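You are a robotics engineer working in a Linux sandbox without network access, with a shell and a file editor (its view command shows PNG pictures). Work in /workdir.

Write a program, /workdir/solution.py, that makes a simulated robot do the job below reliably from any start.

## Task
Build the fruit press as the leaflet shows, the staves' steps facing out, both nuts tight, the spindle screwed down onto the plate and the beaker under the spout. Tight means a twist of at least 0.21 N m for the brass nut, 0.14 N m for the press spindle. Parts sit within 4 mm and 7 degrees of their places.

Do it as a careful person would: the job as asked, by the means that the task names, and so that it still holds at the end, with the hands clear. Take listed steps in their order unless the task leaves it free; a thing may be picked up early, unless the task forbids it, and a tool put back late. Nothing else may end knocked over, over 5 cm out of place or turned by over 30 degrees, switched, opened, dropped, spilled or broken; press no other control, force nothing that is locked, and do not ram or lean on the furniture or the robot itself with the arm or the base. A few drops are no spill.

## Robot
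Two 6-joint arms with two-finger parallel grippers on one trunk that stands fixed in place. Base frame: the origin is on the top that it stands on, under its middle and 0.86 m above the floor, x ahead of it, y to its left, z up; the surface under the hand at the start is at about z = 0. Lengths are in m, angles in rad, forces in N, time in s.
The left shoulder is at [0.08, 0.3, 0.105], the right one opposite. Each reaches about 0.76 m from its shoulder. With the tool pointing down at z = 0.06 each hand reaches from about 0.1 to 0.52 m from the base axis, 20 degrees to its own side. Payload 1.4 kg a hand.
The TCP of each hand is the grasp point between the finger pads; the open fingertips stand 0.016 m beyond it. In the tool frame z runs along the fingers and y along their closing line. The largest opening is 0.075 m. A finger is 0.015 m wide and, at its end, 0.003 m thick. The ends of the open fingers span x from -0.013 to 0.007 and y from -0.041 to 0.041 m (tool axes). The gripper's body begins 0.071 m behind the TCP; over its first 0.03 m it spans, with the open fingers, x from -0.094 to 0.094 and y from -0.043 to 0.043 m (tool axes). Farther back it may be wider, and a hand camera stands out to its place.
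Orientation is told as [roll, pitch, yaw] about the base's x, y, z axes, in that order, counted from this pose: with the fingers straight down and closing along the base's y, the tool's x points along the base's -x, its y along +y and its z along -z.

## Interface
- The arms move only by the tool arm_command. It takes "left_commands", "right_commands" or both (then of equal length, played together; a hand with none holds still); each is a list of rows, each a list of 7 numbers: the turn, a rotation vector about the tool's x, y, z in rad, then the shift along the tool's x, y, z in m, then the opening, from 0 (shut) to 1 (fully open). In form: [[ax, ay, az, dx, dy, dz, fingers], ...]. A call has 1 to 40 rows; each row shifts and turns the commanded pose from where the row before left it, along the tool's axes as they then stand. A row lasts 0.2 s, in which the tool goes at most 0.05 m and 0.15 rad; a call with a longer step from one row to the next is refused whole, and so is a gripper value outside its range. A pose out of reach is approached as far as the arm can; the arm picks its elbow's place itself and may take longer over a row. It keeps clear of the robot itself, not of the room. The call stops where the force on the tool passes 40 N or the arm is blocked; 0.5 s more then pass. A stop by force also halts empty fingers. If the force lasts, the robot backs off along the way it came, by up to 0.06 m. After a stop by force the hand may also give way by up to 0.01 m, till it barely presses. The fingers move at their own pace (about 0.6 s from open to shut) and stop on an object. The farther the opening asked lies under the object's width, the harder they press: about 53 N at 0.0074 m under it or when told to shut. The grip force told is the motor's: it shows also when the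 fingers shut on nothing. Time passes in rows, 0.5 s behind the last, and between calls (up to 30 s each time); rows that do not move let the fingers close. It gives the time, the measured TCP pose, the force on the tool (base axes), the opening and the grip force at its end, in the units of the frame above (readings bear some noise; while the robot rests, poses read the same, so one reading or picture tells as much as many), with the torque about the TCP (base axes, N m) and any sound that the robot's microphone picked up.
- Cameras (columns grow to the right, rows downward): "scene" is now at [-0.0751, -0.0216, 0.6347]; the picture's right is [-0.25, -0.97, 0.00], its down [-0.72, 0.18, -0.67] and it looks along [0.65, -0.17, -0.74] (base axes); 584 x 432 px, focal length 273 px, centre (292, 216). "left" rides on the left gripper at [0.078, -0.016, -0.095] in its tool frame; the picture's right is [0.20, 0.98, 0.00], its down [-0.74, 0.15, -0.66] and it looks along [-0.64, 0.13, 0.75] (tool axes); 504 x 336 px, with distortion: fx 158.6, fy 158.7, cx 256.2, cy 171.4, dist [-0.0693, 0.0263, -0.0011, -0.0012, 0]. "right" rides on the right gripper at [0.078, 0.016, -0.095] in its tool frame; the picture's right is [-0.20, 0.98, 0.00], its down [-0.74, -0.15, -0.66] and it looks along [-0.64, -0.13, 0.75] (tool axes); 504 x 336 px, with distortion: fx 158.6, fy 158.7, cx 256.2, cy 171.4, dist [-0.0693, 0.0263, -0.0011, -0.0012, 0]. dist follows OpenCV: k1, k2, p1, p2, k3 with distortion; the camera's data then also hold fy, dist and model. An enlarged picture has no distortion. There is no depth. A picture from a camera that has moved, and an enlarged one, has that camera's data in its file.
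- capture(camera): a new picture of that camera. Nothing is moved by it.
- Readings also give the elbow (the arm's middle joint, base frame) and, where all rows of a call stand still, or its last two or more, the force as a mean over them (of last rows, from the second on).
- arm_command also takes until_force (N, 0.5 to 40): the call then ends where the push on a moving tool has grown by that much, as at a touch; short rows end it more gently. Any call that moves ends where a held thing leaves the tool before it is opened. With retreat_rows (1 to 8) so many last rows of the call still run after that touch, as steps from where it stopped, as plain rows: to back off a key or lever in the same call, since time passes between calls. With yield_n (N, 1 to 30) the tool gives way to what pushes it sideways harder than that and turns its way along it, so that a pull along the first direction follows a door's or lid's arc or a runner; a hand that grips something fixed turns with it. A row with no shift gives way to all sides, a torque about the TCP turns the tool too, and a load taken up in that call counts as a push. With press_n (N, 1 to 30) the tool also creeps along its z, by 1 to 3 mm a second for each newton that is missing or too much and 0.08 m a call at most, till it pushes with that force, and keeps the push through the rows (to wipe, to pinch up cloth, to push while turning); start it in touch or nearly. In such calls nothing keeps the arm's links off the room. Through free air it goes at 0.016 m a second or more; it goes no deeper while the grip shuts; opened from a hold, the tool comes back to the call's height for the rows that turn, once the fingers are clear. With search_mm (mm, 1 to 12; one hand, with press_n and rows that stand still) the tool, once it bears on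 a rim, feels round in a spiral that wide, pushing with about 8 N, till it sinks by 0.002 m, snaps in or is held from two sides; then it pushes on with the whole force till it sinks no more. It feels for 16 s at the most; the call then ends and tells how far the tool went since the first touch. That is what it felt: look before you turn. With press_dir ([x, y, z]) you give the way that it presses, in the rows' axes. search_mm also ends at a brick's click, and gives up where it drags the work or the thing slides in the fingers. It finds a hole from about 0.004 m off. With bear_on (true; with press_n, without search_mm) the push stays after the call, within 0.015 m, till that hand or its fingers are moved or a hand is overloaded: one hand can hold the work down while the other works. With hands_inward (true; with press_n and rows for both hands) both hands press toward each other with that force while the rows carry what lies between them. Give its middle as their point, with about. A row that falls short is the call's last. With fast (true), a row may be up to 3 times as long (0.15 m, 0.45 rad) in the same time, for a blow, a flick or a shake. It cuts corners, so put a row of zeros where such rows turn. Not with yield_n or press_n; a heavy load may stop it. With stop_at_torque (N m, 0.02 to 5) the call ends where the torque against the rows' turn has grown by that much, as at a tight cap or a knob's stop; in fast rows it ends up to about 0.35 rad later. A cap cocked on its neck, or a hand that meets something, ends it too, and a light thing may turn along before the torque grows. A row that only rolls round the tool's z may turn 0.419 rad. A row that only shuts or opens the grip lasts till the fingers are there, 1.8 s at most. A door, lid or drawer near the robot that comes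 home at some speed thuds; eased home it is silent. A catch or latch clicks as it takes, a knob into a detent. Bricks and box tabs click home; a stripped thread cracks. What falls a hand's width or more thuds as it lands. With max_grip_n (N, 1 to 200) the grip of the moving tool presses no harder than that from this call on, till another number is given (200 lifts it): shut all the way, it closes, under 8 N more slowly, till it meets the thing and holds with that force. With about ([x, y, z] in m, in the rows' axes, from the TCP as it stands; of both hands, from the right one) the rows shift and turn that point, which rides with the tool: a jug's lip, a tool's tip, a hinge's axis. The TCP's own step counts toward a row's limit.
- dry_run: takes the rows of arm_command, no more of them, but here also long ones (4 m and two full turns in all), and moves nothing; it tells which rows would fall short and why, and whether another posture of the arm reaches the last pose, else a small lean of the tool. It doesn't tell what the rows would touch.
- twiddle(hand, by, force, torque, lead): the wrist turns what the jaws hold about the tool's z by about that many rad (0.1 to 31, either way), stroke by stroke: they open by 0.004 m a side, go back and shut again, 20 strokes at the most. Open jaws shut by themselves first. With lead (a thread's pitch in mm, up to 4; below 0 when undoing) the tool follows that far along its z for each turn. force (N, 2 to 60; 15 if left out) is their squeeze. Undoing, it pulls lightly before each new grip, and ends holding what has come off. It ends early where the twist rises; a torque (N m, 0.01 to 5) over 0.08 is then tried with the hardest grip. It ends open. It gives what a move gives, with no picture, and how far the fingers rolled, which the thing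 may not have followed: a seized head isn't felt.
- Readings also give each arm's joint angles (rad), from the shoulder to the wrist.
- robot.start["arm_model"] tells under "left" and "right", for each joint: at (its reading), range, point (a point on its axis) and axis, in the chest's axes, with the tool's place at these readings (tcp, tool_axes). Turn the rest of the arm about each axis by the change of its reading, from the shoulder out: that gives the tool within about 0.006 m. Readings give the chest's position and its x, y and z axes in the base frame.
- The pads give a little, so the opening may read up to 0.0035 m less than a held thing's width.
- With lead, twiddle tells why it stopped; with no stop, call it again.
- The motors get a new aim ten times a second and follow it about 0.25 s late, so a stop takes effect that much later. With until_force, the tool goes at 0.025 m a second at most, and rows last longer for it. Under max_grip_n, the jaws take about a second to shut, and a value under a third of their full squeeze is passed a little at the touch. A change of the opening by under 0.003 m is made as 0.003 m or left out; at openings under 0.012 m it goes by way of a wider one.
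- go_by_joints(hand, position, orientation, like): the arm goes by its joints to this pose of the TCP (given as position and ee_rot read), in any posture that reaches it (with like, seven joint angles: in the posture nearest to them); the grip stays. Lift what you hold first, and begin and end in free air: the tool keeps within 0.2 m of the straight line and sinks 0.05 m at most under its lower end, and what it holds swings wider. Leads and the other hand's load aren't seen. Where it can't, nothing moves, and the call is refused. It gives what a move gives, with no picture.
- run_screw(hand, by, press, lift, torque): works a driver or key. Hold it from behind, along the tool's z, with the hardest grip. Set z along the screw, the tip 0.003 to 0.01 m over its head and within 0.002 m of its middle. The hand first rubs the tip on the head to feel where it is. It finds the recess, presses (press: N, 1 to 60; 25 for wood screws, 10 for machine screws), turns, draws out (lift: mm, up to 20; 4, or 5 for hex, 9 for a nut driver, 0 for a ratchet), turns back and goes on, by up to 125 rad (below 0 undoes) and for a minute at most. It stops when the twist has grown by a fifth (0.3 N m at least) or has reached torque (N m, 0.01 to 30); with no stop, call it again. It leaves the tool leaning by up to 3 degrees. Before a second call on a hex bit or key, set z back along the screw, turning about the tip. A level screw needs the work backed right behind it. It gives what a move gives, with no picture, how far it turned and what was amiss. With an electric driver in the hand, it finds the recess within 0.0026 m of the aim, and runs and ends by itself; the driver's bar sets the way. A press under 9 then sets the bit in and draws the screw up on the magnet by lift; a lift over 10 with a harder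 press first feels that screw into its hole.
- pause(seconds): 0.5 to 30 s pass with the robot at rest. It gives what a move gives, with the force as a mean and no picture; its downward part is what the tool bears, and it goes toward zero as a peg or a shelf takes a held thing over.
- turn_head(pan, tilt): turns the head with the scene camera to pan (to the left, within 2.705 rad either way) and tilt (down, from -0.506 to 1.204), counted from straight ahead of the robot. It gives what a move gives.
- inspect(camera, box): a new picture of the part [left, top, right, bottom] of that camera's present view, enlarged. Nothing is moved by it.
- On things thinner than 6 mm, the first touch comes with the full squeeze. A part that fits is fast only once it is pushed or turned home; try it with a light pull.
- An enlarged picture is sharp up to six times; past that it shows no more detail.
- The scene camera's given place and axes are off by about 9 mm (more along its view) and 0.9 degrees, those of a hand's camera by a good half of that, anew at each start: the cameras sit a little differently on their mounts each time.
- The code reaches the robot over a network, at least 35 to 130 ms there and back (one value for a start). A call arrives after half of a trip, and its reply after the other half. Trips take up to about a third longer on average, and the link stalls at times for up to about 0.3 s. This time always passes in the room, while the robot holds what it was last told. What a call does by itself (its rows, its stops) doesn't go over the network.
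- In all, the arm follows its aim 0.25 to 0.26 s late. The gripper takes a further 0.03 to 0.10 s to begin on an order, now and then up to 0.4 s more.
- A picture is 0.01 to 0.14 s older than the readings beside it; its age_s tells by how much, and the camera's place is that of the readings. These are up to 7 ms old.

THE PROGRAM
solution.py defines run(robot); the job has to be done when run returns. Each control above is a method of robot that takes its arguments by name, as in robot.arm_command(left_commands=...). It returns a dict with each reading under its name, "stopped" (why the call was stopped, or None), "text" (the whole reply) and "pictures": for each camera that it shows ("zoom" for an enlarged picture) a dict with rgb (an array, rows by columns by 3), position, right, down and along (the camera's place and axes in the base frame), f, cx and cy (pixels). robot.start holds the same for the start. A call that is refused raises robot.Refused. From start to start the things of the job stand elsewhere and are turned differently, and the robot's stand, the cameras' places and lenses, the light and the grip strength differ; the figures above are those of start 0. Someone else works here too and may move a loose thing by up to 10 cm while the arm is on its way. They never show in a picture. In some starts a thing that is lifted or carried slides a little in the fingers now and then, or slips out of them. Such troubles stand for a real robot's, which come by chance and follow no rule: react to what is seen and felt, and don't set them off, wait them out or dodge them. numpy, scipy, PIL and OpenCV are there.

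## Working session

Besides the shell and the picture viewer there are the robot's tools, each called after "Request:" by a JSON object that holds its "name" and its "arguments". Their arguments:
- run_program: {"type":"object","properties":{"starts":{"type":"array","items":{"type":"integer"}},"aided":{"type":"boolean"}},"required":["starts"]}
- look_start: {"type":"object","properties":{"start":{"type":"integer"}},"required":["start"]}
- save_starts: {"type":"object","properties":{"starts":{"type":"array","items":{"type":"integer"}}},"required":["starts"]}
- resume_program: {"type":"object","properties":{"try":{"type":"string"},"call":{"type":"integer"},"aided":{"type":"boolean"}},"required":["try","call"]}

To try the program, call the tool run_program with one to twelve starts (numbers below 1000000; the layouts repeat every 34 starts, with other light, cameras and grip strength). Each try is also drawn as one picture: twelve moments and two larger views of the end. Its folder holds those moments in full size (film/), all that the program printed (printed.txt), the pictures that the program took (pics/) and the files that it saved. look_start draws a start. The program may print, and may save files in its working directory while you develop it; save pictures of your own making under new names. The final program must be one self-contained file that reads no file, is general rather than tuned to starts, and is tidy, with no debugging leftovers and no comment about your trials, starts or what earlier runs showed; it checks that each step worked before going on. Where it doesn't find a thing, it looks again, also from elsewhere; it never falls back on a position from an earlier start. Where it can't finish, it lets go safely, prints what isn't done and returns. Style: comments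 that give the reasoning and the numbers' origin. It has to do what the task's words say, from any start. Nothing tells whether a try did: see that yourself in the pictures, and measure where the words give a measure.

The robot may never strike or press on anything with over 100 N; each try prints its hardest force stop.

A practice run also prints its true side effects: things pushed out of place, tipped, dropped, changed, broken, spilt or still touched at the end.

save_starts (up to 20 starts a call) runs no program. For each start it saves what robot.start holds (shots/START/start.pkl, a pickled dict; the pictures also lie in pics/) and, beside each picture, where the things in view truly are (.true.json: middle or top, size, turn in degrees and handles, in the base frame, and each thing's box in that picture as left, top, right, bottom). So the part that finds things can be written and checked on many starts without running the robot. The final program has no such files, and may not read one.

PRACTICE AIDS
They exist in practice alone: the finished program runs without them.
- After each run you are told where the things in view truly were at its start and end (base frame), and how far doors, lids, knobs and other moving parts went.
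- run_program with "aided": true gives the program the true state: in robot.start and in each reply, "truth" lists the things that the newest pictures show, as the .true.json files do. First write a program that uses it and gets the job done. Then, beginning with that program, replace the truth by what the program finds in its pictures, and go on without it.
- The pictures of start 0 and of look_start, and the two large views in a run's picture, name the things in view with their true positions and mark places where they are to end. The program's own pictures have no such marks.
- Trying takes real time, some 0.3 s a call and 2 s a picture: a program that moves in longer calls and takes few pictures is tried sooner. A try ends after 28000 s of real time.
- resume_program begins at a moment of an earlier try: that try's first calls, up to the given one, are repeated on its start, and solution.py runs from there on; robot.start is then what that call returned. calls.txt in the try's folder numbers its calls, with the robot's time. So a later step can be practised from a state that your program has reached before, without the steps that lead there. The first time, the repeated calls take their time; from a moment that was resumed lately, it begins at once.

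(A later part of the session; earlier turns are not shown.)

Request:
{"name": "run_program", "arguments": {"starts": [56,57,61,62,83,90,91,95]}}

```text
start 56: the program ran to its end; ended at 411 s after 268 calls; force stops 0; side effects: none; picture: runs/021_start56/film.png
truly, at the start (base frame, m): press stand middle [0.256, -0.021, 0.11], turned -86.0 degrees; oak stave middle [0.31, 0.352, 0.052], turned -87.0 degrees; oak stave middle [0.313, 0.3, 0.052], turned -87.0 degrees; oak stave middle [0.316, 0.248, 0.052], turned -87.0 degrees; oak stave middle [0.318, 0.196, 0.052], turned -87.0 degrees; oak stave middle [0.321, 0.144, 0.052], turned -87.0 degrees; oak stave middle [0.377, 0.356, 0.052], turned -87.0 degrees; oak stave middle [0.38, 0.304, 0.052], turned -87.0 degrees; oak stave middle [0.382, 0.252, 0.052], turned -87.0 degrees; oak stave middle [0.385, 0.2, 0.052], turned -87.0 degrees; oak stave middle [0.388, 0.148, 0.052], turned -87.0 degrees; steel hoop middle [0.201, 0.282, 0.027], turned -87.0 degrees; mash sieve middle [0.311, -0.217, 0.053], turned -87.0 degrees; press plate middle [0.172, -0.207, 0.029], turned 14.0 degrees; press beam middle [0.412, -0.291, 0.034], turned -87.0 degrees; juice beaker middle [0.208, 0.147, 0.034], turned -87.0 degrees
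truly, at the end (base frame, m): press stand middle [0.256, -0.021, 0.11], turned -86.0 degrees; oak stave middle [0.31, 0.352, 0.052], turned -87.0 degrees; oak stave middle [0.313, 0.3, 0.052], turned -87.0 degrees; oak stave middle [0.316, 0.248, 0.052], turned -87.0 degrees; oak stave middle [0.318, 0.196, 0.052], turned -87.0 degrees; oak stave middle [0.321, 0.144, 0.052], turned -87.0 degrees; oak stave middle [0.377, 0.356, 0.052], turned -87.0 degrees; oak stave middle [0.38, 0.304, 0.052], turned -87.0 degrees; oak stave middle [0.382, 0.252, 0.052], turned -87.0 degrees; oak stave middle [0.385, 0.2, 0.052], turned -87.0 degrees; oak stave middle [0.388, 0.148, 0.052], turned -87.0 degrees; steel hoop middle [0.201, 0.282, 0.027], turned -87.0 degrees; mash sieve middle [0.311, -0.217, 0.053], turned -87.0 degrees; press plate middle [0.172, -0.207, 0.029], turned 14.0 degrees; press beam middle [0.412, -0.291, 0.034], turned -87.0 degrees; juice beaker middle [0.208, 0.147, 0.034], turned -87.0 degrees
[ 139. -319.] 2 b11,PD [ 286. -280.   11.] 2
[ 145. -425.] 3 PDF [ 228. -397.   11.] 3

start 57: the program ran to its end; ended at 331 s after 240 calls; force stops 0; side effects: none; picture: runs/021_start57/film.png
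truly, at the start (base frame, m): press stand middle [0.31, 0.149, 0.11], turned -92.0 degrees; oak stave middle [0.367, 0.526, 0.052], turned -91.0 degrees; oak stave middle [0.367, 0.474, 0.052], turned -91.0 degrees; oak stave middle [0.366, 0.422, 0.052], turned -91.0 degrees; oak stave middle [0.365, 0.37, 0.052], turned -91.0 degrees; oak stave middle [0.365, 0.318, 0.052], turned -91.0 degrees; oak stave middle [0.434, 0.525, 0.052], turned -91.0 degrees; oak stave middle [0.434, 0.473, 0.052], turned -91.0 degrees; oak stave middle [0.433, 0.421, 0.052], turned -91.0 degrees; oak stave middle [0.432, 0.369, 0.052], turned -91.0 degrees; oak stave middle [0.432, 0.317, 0.052], turned -91.0 degrees; steel hoop middle [0.253, 0.463, 0.027], turned -91.0 degrees; mash sieve middle [0.331, -0.042, 0.053], turned -91.0 degrees; press plate middle [0.146, -0.072, 0.024], turned 1.0 degrees; press beam middle [0.427, -0.123, 0.034], turned -91.0 degrees; juice beaker middle [0.185, 0.349, 0.034], turned 0.0 degrees
truly, at the end (base frame, m): press stand middle [0.31, 0.149, 0.11], turned -92.0 degrees; oak stave middle [0.367, 0.526, 0.052], turned -91.0 degrees; oak stave middle [0.367, 0.474, 0.052], turned -91.0 degrees; oak stave middle [0.366, 0.422, 0.052], turned -91.0 degrees; oak stave middle [0.365, 0.37, 0.052], turned -91.0 degrees; oak stave middle [0.365, 0.318, 0.052], turned -91.0 degrees; oak stave middle [0.434, 0.525, 0.052], turned -91.0 degrees; oak stave middle [0.434, 0.473, 0.052], turned -91.0 degrees; oak stave middle [0.433, 0.421, 0.052], turned -91.0 degrees; oak stave middle [0.432, 0.369, 0.052], turned -91.0 degrees; oak stave middle [0.432, 0.317, 0.052], turned -91.0 degrees; steel hoop middle [0.253, 0.463, 0.027], turned -91.0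 degrees; mash sieve middle [0.331, -0.042, 0.053], turned -91.0 degrees; press plate middle [0.146, -0.072, 0.024], turned 1.0 degrees; press beam middle [0.427, -0.123, 0.034], turned -91.0 degrees; juice beaker middle [0.185, 0.349, 0.034], turned 0.0 degrees
[ 165. -238.] 42 b18,Pb18,DF [232. -66.  12.] 4
[ 165. -177.] 40 PDF [ 232. -113.   11.] 1

start 61: the program ran to its end; ended at 340 s after 300 calls; force stops 0; side effects: none; picture: runs/021_start61/film.png
truly, at the start (base frame, m): press stand middle [0.347, -0.005, 0.11], turned -96.0 degrees; oak stave middle [0.425, 0.377, 0.052], turned -94.0 degrees; oak stave middle [0.422, 0.325, 0.052], turned -94.0 degrees; oak stave middle [0.418, 0.273, 0.052], turned -94.0 degrees; oak stave middle [0.415, 0.221, 0.052], turned -94.0 degrees; oak stave middle [0.412, 0.169, 0.052], turned -94.0 degrees; oak stave middle [0.492, 0.373, 0.052], turned -94.0 degrees; oak stave middle [0.489, 0.321, 0.052], turned -94.0 degrees; oak stave middle [0.485, 0.269, 0.052], turned -94.0 degrees; oak stave middle [0.482, 0.217, 0.052], turned -94.0 degrees; oak stave middle [0.479, 0.165, 0.052], turned -94.0 degrees; steel hoop middle [0.308, 0.32, 0.027], turned -94.0 degrees; mash sieve middle [0.354, -0.196, 0.053], turned -94.0 degrees; press plate middle [0.223, -0.225, 0.029], turned 15.0 degrees; press beam middle [0.445, -0.282, 0.034], turned -94.0 degrees; juice beaker middle [0.19, 0.255, 0.022], turned 141.0 degrees
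truly, at the end (base frame, m): press stand middle [0.347, -0.005, 0.11], turned -96.0 degrees; oak stave middle [0.425, 0.377, 0.052], turned -94.0 degrees; oak stave middle [0.422, 0.325, 0.052], turned -94.0 degrees; oak stave middle [0.418, 0.273, 0.052], turned -94.0 degrees; oak stave middle [0.415, 0.221, 0.052], turned -94.0 degrees; oak stave middle [0.412, 0.169, 0.052], turned -94.0 degrees; oak stave middle [0.492, 0.373, 0.052], turned -94.0 degrees; oak stave middle [0.489, 0.321, 0.052], turned -94.0 degrees; oak stave middle [0.485, 0.269, 0.052], turned -94.0 degrees; oak stave middle [0.482, 0.217, 0.052], turned -94.0 degrees; oak stave middle [0.479, 0.165, 0.052], turned -94.0 degrees; steel hoop middle [0.308, 0.32, 0.027], turned -94.0 degrees; mash sieve middle [0.354, -0.196, 0.053], turned -94.0 degrees; press plate middle [0.223, -0.225, 0.029], turned 15.0 degrees; press beam middle [0.445, -0.282, 0.034], turned -94.0 degrees; juice beaker middle [0.19, 0.255, 0.022], turned 141.0 degrees
[ 217. -339.] 2 PD [ 295. -331.   12.] 2
[ 163. -325.] 1 b11,P!FPD [ 294. -237.   12.] 2

start 62: the program ran to its end; ended at 285 s after 192 calls; force stops 0; side effects: none; picture: runs/021_start62/film.png
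truly, at the start (base frame, m): press stand middle [0.303, -0.095, 0.11], turned -96.0 degrees; oak stave middle [0.357, 0.274, 0.052], turned -98.0 degrees; oak stave middle [0.349, 0.223, 0.052], turned -98.0 degrees; oak stave middle [0.342, 0.171, 0.052], turned -98.0 degrees; oak stave middle [0.334, 0.12, 0.052], turned -98.0 degrees; oak stave middle [0.327, 0.069, 0.052], turned -98.0 degrees; oak stave middle [0.423, 0.265, 0.052], turned -98.0 degrees; oak stave middle [0.415, 0.213, 0.052], turned -98.0 degrees; oak stave middle [0.408, 0.162, 0.052], turned -98.0 degrees; oak stave middle [0.401, 0.11, 0.052], turned -98.0 degrees; oak stave middle [0.393, 0.059, 0.052], turned -98.0 degrees; steel hoop middle [0.236, 0.227, 0.027], turned -98.0 degrees; mash sieve middle [0.321, -0.327, 0.053], turned 80.0 degrees; press plate middle [0.169, -0.273, 0.029], turned 169.0 degrees; press beam middle [0.388, -0.385, 0.034], turned -97.0 degrees; juice beaker middle [0.216, 0.094, 0.034], turned -98.0 degrees
truly, at the end (base frame, m): press stand middle [0.303, -0.095, 0.11], turned -96.0 degrees; oak stave middle [0.357, 0.274, 0.052], turned -98.0 degrees; oak stave middle [0.349, 0.223, 0.052], turned -98.0 degrees; oak stave middle [0.342, 0.171, 0.052], turned -98.0 degrees; oak stave middle [0.334, 0.12, 0.052], turned -98.0 degrees; oak stave middle [0.327, 0.069, 0.052], turned -98.0 degrees; oak stave middle [0.423, 0.265, 0.052], turned -98.0 degrees; oak stave middle [0.415, 0.213, 0.052], turned -98.0 degrees; oak stave middle [0.408, 0.162, 0.052], turned -98.0 degrees; oak stave middle [0.401, 0.11, 0.052], turned -98.0 degrees; oak stave middle [0.393, 0.059, 0.052], turned -98.0 degrees; steel hoop middle [0.236, 0.227, 0.027], turned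 -98.0 degrees; mash sieve middle [0.321, -0.327, 0.053], turned 80.0 degrees; press plate middle [0.169, -0.274, 0.029], turned 169.0 degrees; press beam middle [0.388, -0.385, 0.034], turned -97.0 degrees; juice beaker middle [0.216, 0.094, 0.034], turned -98.0 degrees
[ 135. -458.] 11 PD [ 243. -388.   13.] 1
[ 159. -352.] 6 PD [ 244. -324.   12.] 2

start 83: the program ran to its end; ended at 269 s after 203 calls; force stops 0; side effects: none; picture: runs/021_start83/film.png
truly, at the start (base frame, m): press stand middle [0.328, 0.01, 0.11], turned -82.0 degrees; oak stave middle [0.312, 0.381, 0.052], turned -83.0 degrees; oak stave middle [0.318, 0.33, 0.052], turned -83.0 degrees; oak stave middle [0.324, 0.278, 0.052], turned -83.0 degrees; oak stave middle [0.33, 0.226, 0.052], turned -83.0 degrees; oak stave middle [0.336, 0.175, 0.052], turned -83.0 degrees; oak stave middle [0.378, 0.389, 0.052], turned -83.0 degrees; oak stave middle [0.384, 0.337, 0.052], turned -83.0 degrees; oak stave middle [0.39, 0.286, 0.052], turned -83.0 degrees; oak stave middle [0.396, 0.234, 0.052], turned -83.0 degrees; oak stave middle [0.402, 0.183, 0.052], turned -83.0 degrees; steel hoop middle [0.207, 0.305, 0.027], turned -83.0 degrees; mash sieve middle [0.331, -0.167, 0.053], turned 111.0 degrees; press plate middle [0.185, -0.195, 0.024], turned 122.0 degrees; press beam middle [0.477, -0.244, 0.034], turned -82.0 degrees; juice beaker middle [0.112, 0.126, 0.022], turned 122.0 degrees
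truly, at the end (base frame, m): press stand middle [0.328, 0.01, 0.11], turned -82.0 degrees; oak stave middle [0.312, 0.381, 0.052], turned -83.0 degrees; oak stave middle [0.318, 0.33, 0.052], turned -83.0 degrees; oak stave middle [0.324, 0.278, 0.052], turned -83.0 degrees; oak stave middle [0.33, 0.226, 0.052], turned -83.0 degrees; oak stave middle [0.336, 0.175, 0.052], turned -83.0 degrees; oak stave middle [0.378, 0.389, 0.052], turned -83.0 degrees; oak stave middle [0.384, 0.337, 0.052], turned -83.0 degrees; oak stave middle [0.39, 0.286, 0.052], turned -83.0 degrees; oak stave middle [0.396, 0.234, 0.052], turned -83.0 degrees; oak stave middle [0.402, 0.183, 0.052], turned -83.0 degrees; steel hoop middle [0.207, 0.305, 0.027], turned -83.0 degrees; mash sieve middle [0.331, -0.167, 0.053], turned 111.0 degrees; press plate middle [0.185, -0.195, 0.024], turned 122.0 degrees; press beam middle [0.477, -0.244, 0.034], turned -82.0 degrees; juice beaker middle [0.112, 0.126, 0.022], turned 122.0 degrees
[ 211. -341.] 4 PD [ 288. -262.   11.] 1
[ 283. -344.] 2 PD [ 311. -320.   12.] 1

start 90: the program ran to its end; ended at 691 s after 485 calls; force stops 0; side effects: none; picture: runs/021_start90/film.png
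truly, at the start (base frame, m): press stand middle [0.256, -0.021, 0.11], turned -86.0 degrees; oak stave middle [0.31, 0.352, 0.052], turned -87.0 degrees; oak stave middle [0.313, 0.3, 0.052], turned -87.0 degrees; oak stave middle [0.316, 0.248, 0.052], turned -87.0 degrees; oak stave middle [0.318, 0.196, 0.052], turned -87.0 degrees; oak stave middle [0.321, 0.144, 0.052], turned -87.0 degrees; oak stave middle [0.377, 0.356, 0.052], turned -87.0 degrees; oak stave middle [0.38, 0.304, 0.052], turned -87.0 degrees; oak stave middle [0.382, 0.252, 0.052], turned -87.0 degrees; oak stave middle [0.385, 0.2, 0.052], turned -87.0 degrees; oak stave middle [0.388, 0.148, 0.052], turned -87.0 degrees; steel hoop middle [0.201, 0.282, 0.027], turned -87.0 degrees; mash sieve middle [0.311, -0.217, 0.053], turned -87.0 degrees; press plate middle [0.172, -0.207, 0.029], turned 14.0 degrees; press beam middle [0.412, -0.291, 0.034], turned -87.0 degrees; juice beaker middle [0.208, 0.147, 0.034], turned -87.0 degrees
truly, at the end (base frame, m): press stand middle [0.256, -0.021, 0.11], turned -86.0 degrees; oak stave middle [0.31, 0.352, 0.052], turned -87.0 degrees; oak stave middle [0.313, 0.3, 0.052], turned -87.0 degrees; oak stave middle [0.316, 0.248, 0.052], turned -87.0 degrees; oak stave middle [0.318, 0.196, 0.052], turned -87.0 degrees; oak stave middle [0.321, 0.144, 0.052], turned -87.0 degrees; oak stave middle [0.377, 0.356, 0.052], turned -87.0 degrees; oak stave middle [0.38, 0.304, 0.052], turned -87.0 degrees; oak stave middle [0.382, 0.252, 0.052], turned -87.0 degrees; oak stave middle [0.385, 0.2, 0.052], turned -87.0 degrees; oak stave middle [0.388, 0.148, 0.052], turned -87.0 degrees; steel hoop middle [0.201, 0.282, 0.027], turned -87.0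 degrees; mash sieve middle [0.311, -0.217, 0.053], turned -87.0 degrees; press plate middle [0.173, -0.208, 0.029], turned 14.0 degrees; press beam middle [0.413, -0.291, 0.034], turned -87.0 degrees; juice beaker middle [0.208, 0.147, 0.034], turned -87.0 degrees
[ 135. -315.] 2 b5,P!F!F!!Fb11,PD [ 238. -385.   11.] 2
[0. 0.] 0 FPD!FP!FPD [ 323. -298.   11.] 3

start 91: the program ran to its end; ended at 331 s after 256 calls; force stops 0; side effects: none; picture: runs/021_start91/film.png
truly, at the start (base frame, m): press stand middle [0.31, 0.149, 0.11], turned -92.0 degrees; oak stave middle [0.367, 0.526, 0.052], turned -91.0 degrees; oak stave middle [0.367, 0.474, 0.052], turned -91.0 degrees; oak stave middle [0.366, 0.422, 0.052], turned -91.0 degrees; oak stave middle [0.365, 0.37, 0.052], turned -91.0 degrees; oak stave middle [0.365, 0.318, 0.052], turned -91.0 degrees; oak stave middle [0.434, 0.525, 0.052], turned -91.0 degrees; oak stave middle [0.434, 0.473, 0.052], turned -91.0 degrees; oak stave middle [0.433, 0.421, 0.052], turned -91.0 degrees; oak stave middle [0.432, 0.369, 0.052], turned -91.0 degrees; oak stave middle [0.432, 0.317, 0.052], turned -91.0 degrees; steel hoop middle [0.253, 0.463, 0.027], turned -91.0 degrees; mash sieve middle [0.331, -0.042, 0.053], turned -91.0 degrees; press plate middle [0.146, -0.072, 0.024], turned 1.0 degrees; press beam middle [0.427, -0.123, 0.034], turned -91.0 degrees; juice beaker middle [0.185, 0.349, 0.034], turned 0.0 degrees
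truly, at the end (base frame, m): press stand middle [0.31, 0.149, 0.11], turned -92.0 degrees; oak stave middle [0.367, 0.526, 0.052], turned -91.0 degrees; oak stave middle [0.367, 0.474, 0.052], turned -91.0 degrees; oak stave middle [0.366, 0.422, 0.052], turned -91.0 degrees; oak stave middle [0.365, 0.37, 0.052], turned -91.0 degrees; oak stave middle [0.365, 0.318, 0.052], turned -91.0 degrees; oak stave middle [0.434, 0.525, 0.052], turned -91.0 degrees; oak stave middle [0.434, 0.473, 0.052], turned -91.0 degrees; oak stave middle [0.433, 0.421, 0.052], turned -91.0 degrees; oak stave middle [0.432, 0.369, 0.052], turned -91.0 degrees; oak stave middle [0.432, 0.317, 0.052], turned -91.0 degrees; steel hoop middle [0.253, 0.463, 0.027], turned -91.0 degrees; mash sieve middle [0.331, -0.042, 0.053], turned -91.0 degrees; press plate middle [0.146, -0.072, 0.024], turned 1.0 degrees; press beam middle [0.427, -0.123, 0.034], turned -91.0 degrees; juice beaker middle [0.185, 0.349, 0.034], turned 0.0 degrees
[ 167. -242.] 41 b11,Pb18,DF [240. -53.  11.] 3
[ 167. -183.] 36 PDF [ 247. -141.   13.] 1

start 95: the program ran to its end; ended at 371 s after 368 calls; force stops 0; side effects: none; picture: runs/021_start95/film.png
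truly, at the start (base frame, m): press stand middle [0.347, -0.005, 0.11], turned -96.0 degrees; oak stave middle [0.425, 0.377, 0.052], turned -94.0 degrees; oak stave middle [0.422, 0.325, 0.052], turned -94.0 degrees; oak stave middle [0.418, 0.273, 0.052], turned -94.0 degrees; oak stave middle [0.415, 0.221, 0.052], turned -94.0 degrees; oak stave middle [0.412, 0.169, 0.052], turned -94.0 degrees; oak stave middle [0.492, 0.373, 0.052], turned -94.0 degrees; oak stave middle [0.489, 0.321, 0.052], turned -94.0 degrees; oak stave middle [0.485, 0.269, 0.052], turned -94.0 degrees; oak stave middle [0.482, 0.217, 0.052], turned -94.0 degrees; oak stave middle [0.479, 0.165, 0.052], turned -94.0 degrees; steel hoop middle [0.308, 0.32, 0.027], turned -94.0 degrees; mash sieve middle [0.354, -0.196, 0.053], turned -94.0 degrees; press plate middle [0.223, -0.225, 0.029], turned 15.0 degrees; press beam middle [0.445, -0.282, 0.034], turned -94.0 degrees; juice beaker middle [0.19, 0.255, 0.022], turned 141.0 degrees
truly, at the end (base frame, m): press stand middle [0.347, -0.005, 0.11], turned -96.0 degrees; oak stave middle [0.425, 0.377, 0.052], turned -94.0 degrees; oak stave middle [0.422, 0.325, 0.052], turned -94.0 degrees; oak stave middle [0.418, 0.273, 0.052], turned -94.0 degrees; oak stave middle [0.415, 0.221, 0.052], turned -94.0 degrees; oak stave middle [0.412, 0.169, 0.052], turned -94.0 degrees; oak stave middle [0.492, 0.373, 0.052], turned -94.0 degrees; oak stave middle [0.489, 0.321, 0.052], turned -94.0 degrees; oak stave middle [0.485, 0.269, 0.052], turned -94.0 degrees; oak stave middle [0.482, 0.217, 0.052], turned -94.0 degrees; oak stave middle [0.479, 0.165, 0.052], turned -94.0 degrees; steel hoop middle [0.308, 0.32, 0.027], turned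 -94.0 degrees; mash sieve middle [0.354, -0.196, 0.053], turned -94.0 degrees; press plate middle [0.223, -0.225, 0.029], turned 15.0 degrees; press beam middle [0.445, -0.282, 0.034], turned -94.0 degrees; juice beaker middle [0.19, 0.255, 0.022], turned 141.0 degrees
[ 210. -356.] 4 PD [ 296. -330.   11.] 2
[ 158. -340.] 4 b11,P!Fb18,PD [ 276. -184.   11.] 1
```

```bash
cd /workdir && wc -l src/*.py && ls; ls tries 2>/dev/null | tail -5; cat tools/lg
```

```text
## run 013: 12 starts thrashed memory (4 GB box; keep each program < 280 MB). src now has k_screws.py, l_job.py (run()). exp/full.py = full job + overload test.
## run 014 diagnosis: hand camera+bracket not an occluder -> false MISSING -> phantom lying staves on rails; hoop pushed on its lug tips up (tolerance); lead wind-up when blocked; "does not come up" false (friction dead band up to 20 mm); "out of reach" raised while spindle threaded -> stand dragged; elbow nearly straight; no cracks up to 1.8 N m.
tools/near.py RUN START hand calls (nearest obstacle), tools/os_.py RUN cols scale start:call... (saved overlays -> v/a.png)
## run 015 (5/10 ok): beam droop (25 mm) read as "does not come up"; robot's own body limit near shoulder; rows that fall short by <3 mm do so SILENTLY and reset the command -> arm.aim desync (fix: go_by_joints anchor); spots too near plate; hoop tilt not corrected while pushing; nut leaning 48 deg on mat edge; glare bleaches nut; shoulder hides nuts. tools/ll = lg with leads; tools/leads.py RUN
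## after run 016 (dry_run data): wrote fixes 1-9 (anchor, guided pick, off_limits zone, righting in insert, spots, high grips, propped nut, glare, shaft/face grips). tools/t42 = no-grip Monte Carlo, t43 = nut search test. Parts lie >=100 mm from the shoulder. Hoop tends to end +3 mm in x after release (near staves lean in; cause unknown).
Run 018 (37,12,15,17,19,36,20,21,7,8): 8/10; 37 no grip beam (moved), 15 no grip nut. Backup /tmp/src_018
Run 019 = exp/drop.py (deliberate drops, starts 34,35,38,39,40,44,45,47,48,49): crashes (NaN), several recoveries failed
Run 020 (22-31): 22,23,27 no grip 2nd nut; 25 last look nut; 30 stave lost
   193 src/a_kin.py
   187 src/b_shape.py
   278 src/c_models.py
   216 src/d_view.py
   355 src/e_world.py
   242 src/f_bench.py
   274 src/g_motion.py
   268 src/h_eyes.py
   195 src/i_plan.py
   167 src/j_hands.py
   137 src/k_screws.py
    50 src/kin0.py
   271 src/l_job.py
  2833 total
exp
pics
runs
shots
solution.py
src
start0
tools
v
#!/bin/bash
# lg RUN START from to [width] [grep]
awk -v a=$3 -v b=$4 '$1>=a&&$1<=b' /workdir/runs/$1_start$2/log.txt | grep -v " miss " | grep -E "${6:-.}" | sed 's/ lead .* F / F /; s/ M \[[^]]*\]//; s/  */ /g; s/ [0-9]*\/[0-9]*\/[0-9]* / /; s/<_//; s/, / /g' | cut -c1-${5:-150}
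```

```bash
cd /workdir && cat src/l_job.py
```

```text
# ---------------------------------------------------------------- the job

HOOP_SEAT = shift(z=(SLOT_FLOOR + STEP_HEIGHT) * MM) @ rot_z(np.pi / 2)
SIEVE_SEAT, PLATE_SEAT = shift(z=RING_TOP * MM), shift(z=(RING_TOP + MASH_HEIGHT) * MM)
BEAM_SEAT, BEAKER_SEAT = shift(z=POST_TOP * MM), shift(BEAKER_X * MM, 0, BOARD_TOP * MM)
STAVE_TOP, SIEVE_TOP = (SLOT_FLOOR + STAVE_HEIGHT) * MM, (RING_TOP + 82) * MM


class Job(Screws):
    def __init__(self, robot):
        super().__init__(robot)
        self.tight = []

    def persist(self, step, *arguments):
        """Take a step, and after a mishap take it again."""
        for _ in range(5):
            try:
                return step(*arguments)
            except Trouble:
                with contextlib.suppress(Trouble):
                    self.recover()
        return step(*arguments)

    def recover(self):
        """After a mishap: see what has become of a load, and free the fingers that carry nothing."""
        for arm in self.arms.values():
            if arm.held and arm.width < 0.8 * MM:
                self.lost.append(arm.held)
                arm.held.hand_to(None)
                arm.held.found, arm.held.fell, arm.held = False, True, None
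            if not arm.held and arm.opening < max(arm.width - 3 * MM, MM):
                self.send(arm, [arm.eased(8 * MM), arm.width + SPARE])
            self.rise(arm)
            if arm.held in self.lost:
                self.lost = [thing for thing in self.lost if thing is not arm.held]
                if not self.regain(arm):
                    self.put_away(arm)
        if self.stand in self.lost:
            self.review([self.stand])

    def put_away(self, arm):
        """Set a load down on any free spot, by feel."""
        if arm.held:
            spots = self.spots(arm.held)
            move = self.best_move(arm.held, self.holds(arm.held), spots, np.ones(len(spots)))
            if not move.score:
                raise Trouble("there is no room to set the %s down" % arm.held.name)
            self.set_down(arm, move.place, False)

    def prepare(self):
        self.persist(self.survey)
        for arm in self.arms.values():
            self.persist(self.calibrate, arm)
        self.persist(self.find, [self.sieve, self.plate, self.beaker, self.spindle, *self.nuts], (), 7)

    def offset(self, thing, seat):
        """The shift of its middle from its seat, and its turn. A screwed part may face any way."""
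        T, middle = inv(self.stand.pose @ seat) @ thing.pose, thing.shape.middle()
        if thing.round or thing.name in THREADS:
            return apply(T, middle) - middle, lean_of(T)
        return apply(T, middle) - middle, norm(turn_of((T @ thing.alike)[:, :3, :3]), axis=1).min()

    def sits(self, thing, seat, safely=True):
        """Whether it is within the 4 mm and 7 degrees that the task allows, or safely so. Until it is
        tight, a screwed part may be anywhere along its thread."""
        off, turned = self.offset(thing, seat)
        if thing.name in THREADS and thing not in self.tight:
            return self.entered(thing, seat, [shift(z=THREADS[thing.name].length + ABOVE)])
        return thing.found and norm(off) < (4 - 0.7 * safely) * MM and turned < (7 - safely) * DEG

    def entered(self, thing, seat, way):
        """Whether it is past the mouth of its opening, if not yet home."""
        (off, turned), start = self.offset(thing, seat), way[0][:3, 3]
        return (thing.found and norm(off) < norm(start) - ABOVE - MM and norm(np.cross(off, unit(start))) < ASTRAY
                and turned < 15 * DEG)

    @staticmethod
    @contextlib.contextmanager
    def attempt(arm, tool):
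        """What fails from this pose of the tool is next tried from another."""
        try:
            yield
        except Trouble:
            arm.barred = np.r_[arm.barred, [np.nan_to_num(arm.posture_for(tool))]]
            raise

    def install(self, things, seat, way, put_in):
        """Bring one of the things to its seat, which is given in the stand's axes. The way lists
        poses in the seat's axes that must be within reach; put_in goes on from the first."""
        things = [thing for thing in things if thing not in self.seats]
        for arm in self.arms.values():
            arm.barred = arm.barred[:1]
        for moves in range(8):
            self.persist(self.advance, things, seat, way, put_in)
            for thing in things:
                if self.sits(thing, seat, moves < 5):
                    thing.hand_to(self.stand)
                    self.seats[thing] = seat
                    return thing
        raise Trouble("the %s does not come to sit in its place" % things[0].name)

    def advance(self, things, seat, way, put_in):
        """Move one of the things once: to its seat if that can be done, else to a better spot."""
        def places():
            return self.stand.pose @ seat @ np.array(way)[None]

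        held = [thing for thing in things if isinstance(thing.parent, Arm)]
        if not held:
            self.review(things, [self.stand.pose @ seat])
            for thing in things:
                if self.sits(thing, seat):
                    return
                if self.entered(thing, seat, way):
                    return self.finish(*self.take_again(thing, seat), seat, way, put_in)
            thing, move = self.plan([thing for thing in things if thing.found], places())
            with self.attempt(move.arm, shift(z=HOVER) @ thing.pose @ move.grip.tool):
                self.pick(move.arm, thing, move.grip)
            held = [thing]
        thing, move = self.plan(held, places())
        self.park(self.other(move.arm))
        with self.attempt(move.arm, move.place[0] @ move.grip.tool):
            if not move.home:
                return self.set_down(move.arm, move.place)
            self.travel(move.arm, move.arm.posture_for(move.place[0] @ move.grip.tool))
            self.finish(move.arm, seat @ inv(places()[0, -1]) @ move.place[-1], seat, way, put_in)

    def take_again(self, thing, seat):
        """Grip a part that hangs in its opening by its highest side; gives the arm and the part's goal."""
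        goal = min(seat @ thing.alike, key=lambda T: norm(gap(self.stand.pose @ T, thing.pose)))
        raised = (thing.pose - self.stand.pose @ goal)[2]
        options = [(grip.liking * max(raised @ (grip.tool @ PINCH)[:, 3], MM) ** 2, arm, grip)
                   for arm, table in self.holds(thing).items() for grip in table]
        if not options:
            raise Trouble("the %s is stuck where no hand can grip it" % thing.name)
        _, arm, grip = max(options, key=lambda option: option[0])
        self.grasp(arm, thing, grip)
        return arm, goal

    def finish(self, arm, goal, seat, way, put_in):
        """A part that is half way in is let go whatever happens: carried off, it would drag the stand along."""
        thing = arm.held
        try:
            put_in(arm, goal)
        except Trouble:
            if arm.width < 0.8 * MM or not self.entered(thing, seat, way):
                raise
        self.let_go(arm, self.stand, RELEASE)
        self.watch([self.stand, thing], thing.corners())

    def lower_in(self, things, seat, mouth, tolerance):
        """Install a part that goes straight down into an opening, whose mouth is at that height."""
        depth = mouth - seat[2, 3]

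        def put_in(arm, goal):
            self.watch_joint(arm, np.eye(4), 1)
            self.insert(arm, lambda h: shift(z=depth + h) @ goal, np.eye(4), depth, tolerance)

        self.install(things, seat, [shift(z=depth + ABOVE), np.eye(4)], put_in)

    def fit_staves(self):
        # From far to near, so that those already in hide the next slot from neither camera.
        for slot in (4, 5, 3, 6, 7, 2, 8, 1, 9, 0):
            self.lower_in(self.staves, slot_pose(slot), RING_TOP * MM, 0.5 * MM)

    def fit_hoop(self):
        self.lower_in([self.hoop], HOOP_SEAT, STAVE_TOP, MM)

    def fit_sieve(self):
        self.lower_in([self.sieve], SIEVE_SEAT, STAVE_TOP, MM)

    def fit_plate(self):
        self.lower_in([self.plate], shift(*apply(self.sieve.value, 0.07 * UP)[:2]) @ PLATE_SEAT, SIEVE_TOP, MM)

    def fit_beam(self):
        """It goes on aslant, one hole at a time: the first stud then is a pivot for finding the second."""
        depth, first_in = (STUD_TOP - POST_TOP) * MM, 5 * MM

        def put_in(arm, goal):
            def slanted(first, first_height, second_height):
                slope = (first_height - second_height) / (2 * first[1, 3])
                return goal @ first @ shift(z=depth + first_height) @ rot_x(slope) @ inv(first)

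            def comfort(first):
                tool = self.stand.pose @ slanted(first, 0.012, 0.024) @ inv(self.beam.value)
                nearness = np.sign(first[1, 3] * (inv(self.beam.value) @ PINCH)[1, 3])
                return min(freedom(arm.readings_at(arm.posture_for(tool))), 0.08) + 0.005 * nearness

            near = max((shift(y=end * POST_Y * MM) for end in (1, -1)), key=comfort)
            self.attend(self.other(arm), apply(self.stand.pose, UP * STUD_TOP * MM), 0.18)
            self.watch_joint(arm, near, 1)
            self.insert(arm, lambda h: slanted(near, h, h + 2.4 * first_in), near, first_in, 0.5 * MM)
            self.insert(arm, lambda h: slanted(near, min(h, -first_in), h), inv(near), depth, 0.5 * MM)

        self.install([self.beam], BEAM_SEAT, [shift(z=depth + ABOVE), np.eye(4)], put_in)

    def screw_on(self, things, seat):
        mouth = shift(z=THREADS[things[0].name].length)
        way = [shift(z=ABOVE) @ mouth, *(mouth @ rot_z(np.linspace(0, -FIRST_STROKE, 5))), mouth]
        for last_try in (False, True):
            thing = self.install(things, seat, way, self.start_thread)
            try:
                self.persist(self.screw_down, thing, seat)
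                return self.tight.append(thing)
            except Trouble:
                if last_try:
                    raise
                del self.seats[thing]

    def fit_nuts(self):
        for y in (-POST_Y, POST_Y):
            self.screw_on(self.nuts, shift(0, y * MM, (POST_TOP + BEAM_HEIGHT) * MM))

    def fit_spindle(self):
        self.screw_on([self.spindle], shift(*self.beam.value[:2, 3] / 2, PLATE_TOP * MM))

    def set_beaker(self):
        """The spout is too low to lift it over the guide, so it slides in from the open end."""
        def put_in(arm, goal):
            def tool(back, height):
                return self.stand.pose @ shift(-back, 0, height) @ goal @ inv(self.beaker.value)

            self.watch_joint(arm, np.eye(4), 1)
            start = self.offset(self.beaker, BEAKER_SEAT)[0]
            if start[0] < -0.02:
                for height in (0.012, 0.005):
                    self.slide(arm, tool(0.04, height), self.beaker.value, gain=STEER)
                self.watch_joint(arm, np.eye(4), 0.2)
            for back in np.minimum((0.028, 0.016, 0.006, 0.001), abs(start[0])):
                self.slide(arm, tool(back, 0.003), self.beaker.value, 0.006, STEER)
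            self.settle(arm, tool(0.0005, 0.003), self.beaker.value, 1.2 * MM)
            self.sink(arm, shift(z=-6 * MM), PINCH, 2 * MM)

        self.install([self.beaker], BEAKER_SEAT, [shift(-0.04, 0, 0.025), shift(-0.04), np.eye(4)], put_in)

    def check(self):
        """Look the whole press over, with the hands out of the way."""
        for arm in self.arms.values():
            self.park(arm)
        for thing in self.seats:
            self.unsettle(thing, 0.3)
        self.watch([self.stand], np.concatenate([thing.corners() for thing in self.seats]))
        for thing, seat in self.seats.items():
            if not self.sits(thing, seat, False):
                raise Trouble("the %s has left its place" % thing.name)

    def withdraw(self):
        """Put down whatever is held and take the hands away, as far as each of that works."""
            self.recover()
        for arm in self.arms.values():
                self.persist(self.put_away, arm)
                if arm.held:
                    self.let_go(arm, None, SPARE)
                self.park(arm)


def run(robot):
    job = Job(robot)
    steps = [("finding the parts", job.prepare), ("staves", job.fit_staves), ("hoop", job.fit_hoop),
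             ("sieve", job.fit_sieve), ("plate", job.fit_plate), ("beam", job.fit_beam), ("nuts", job.fit_nuts),
             ("spindle", job.fit_spindle), ("beaker", job.set_beaker), ("last look", lambda: job.persist(job.check))]
    try:
        while steps:
            steps[0][1]()
            del steps[0]
        print("The press is built.")
    except Exception as trouble:  # whatever went wrong, the hands must not stay on the work
        print("Gave up: %s. Not done: %s." % (trouble, ", ".join(name for name, _ in steps)))
        job.withdraw()
```

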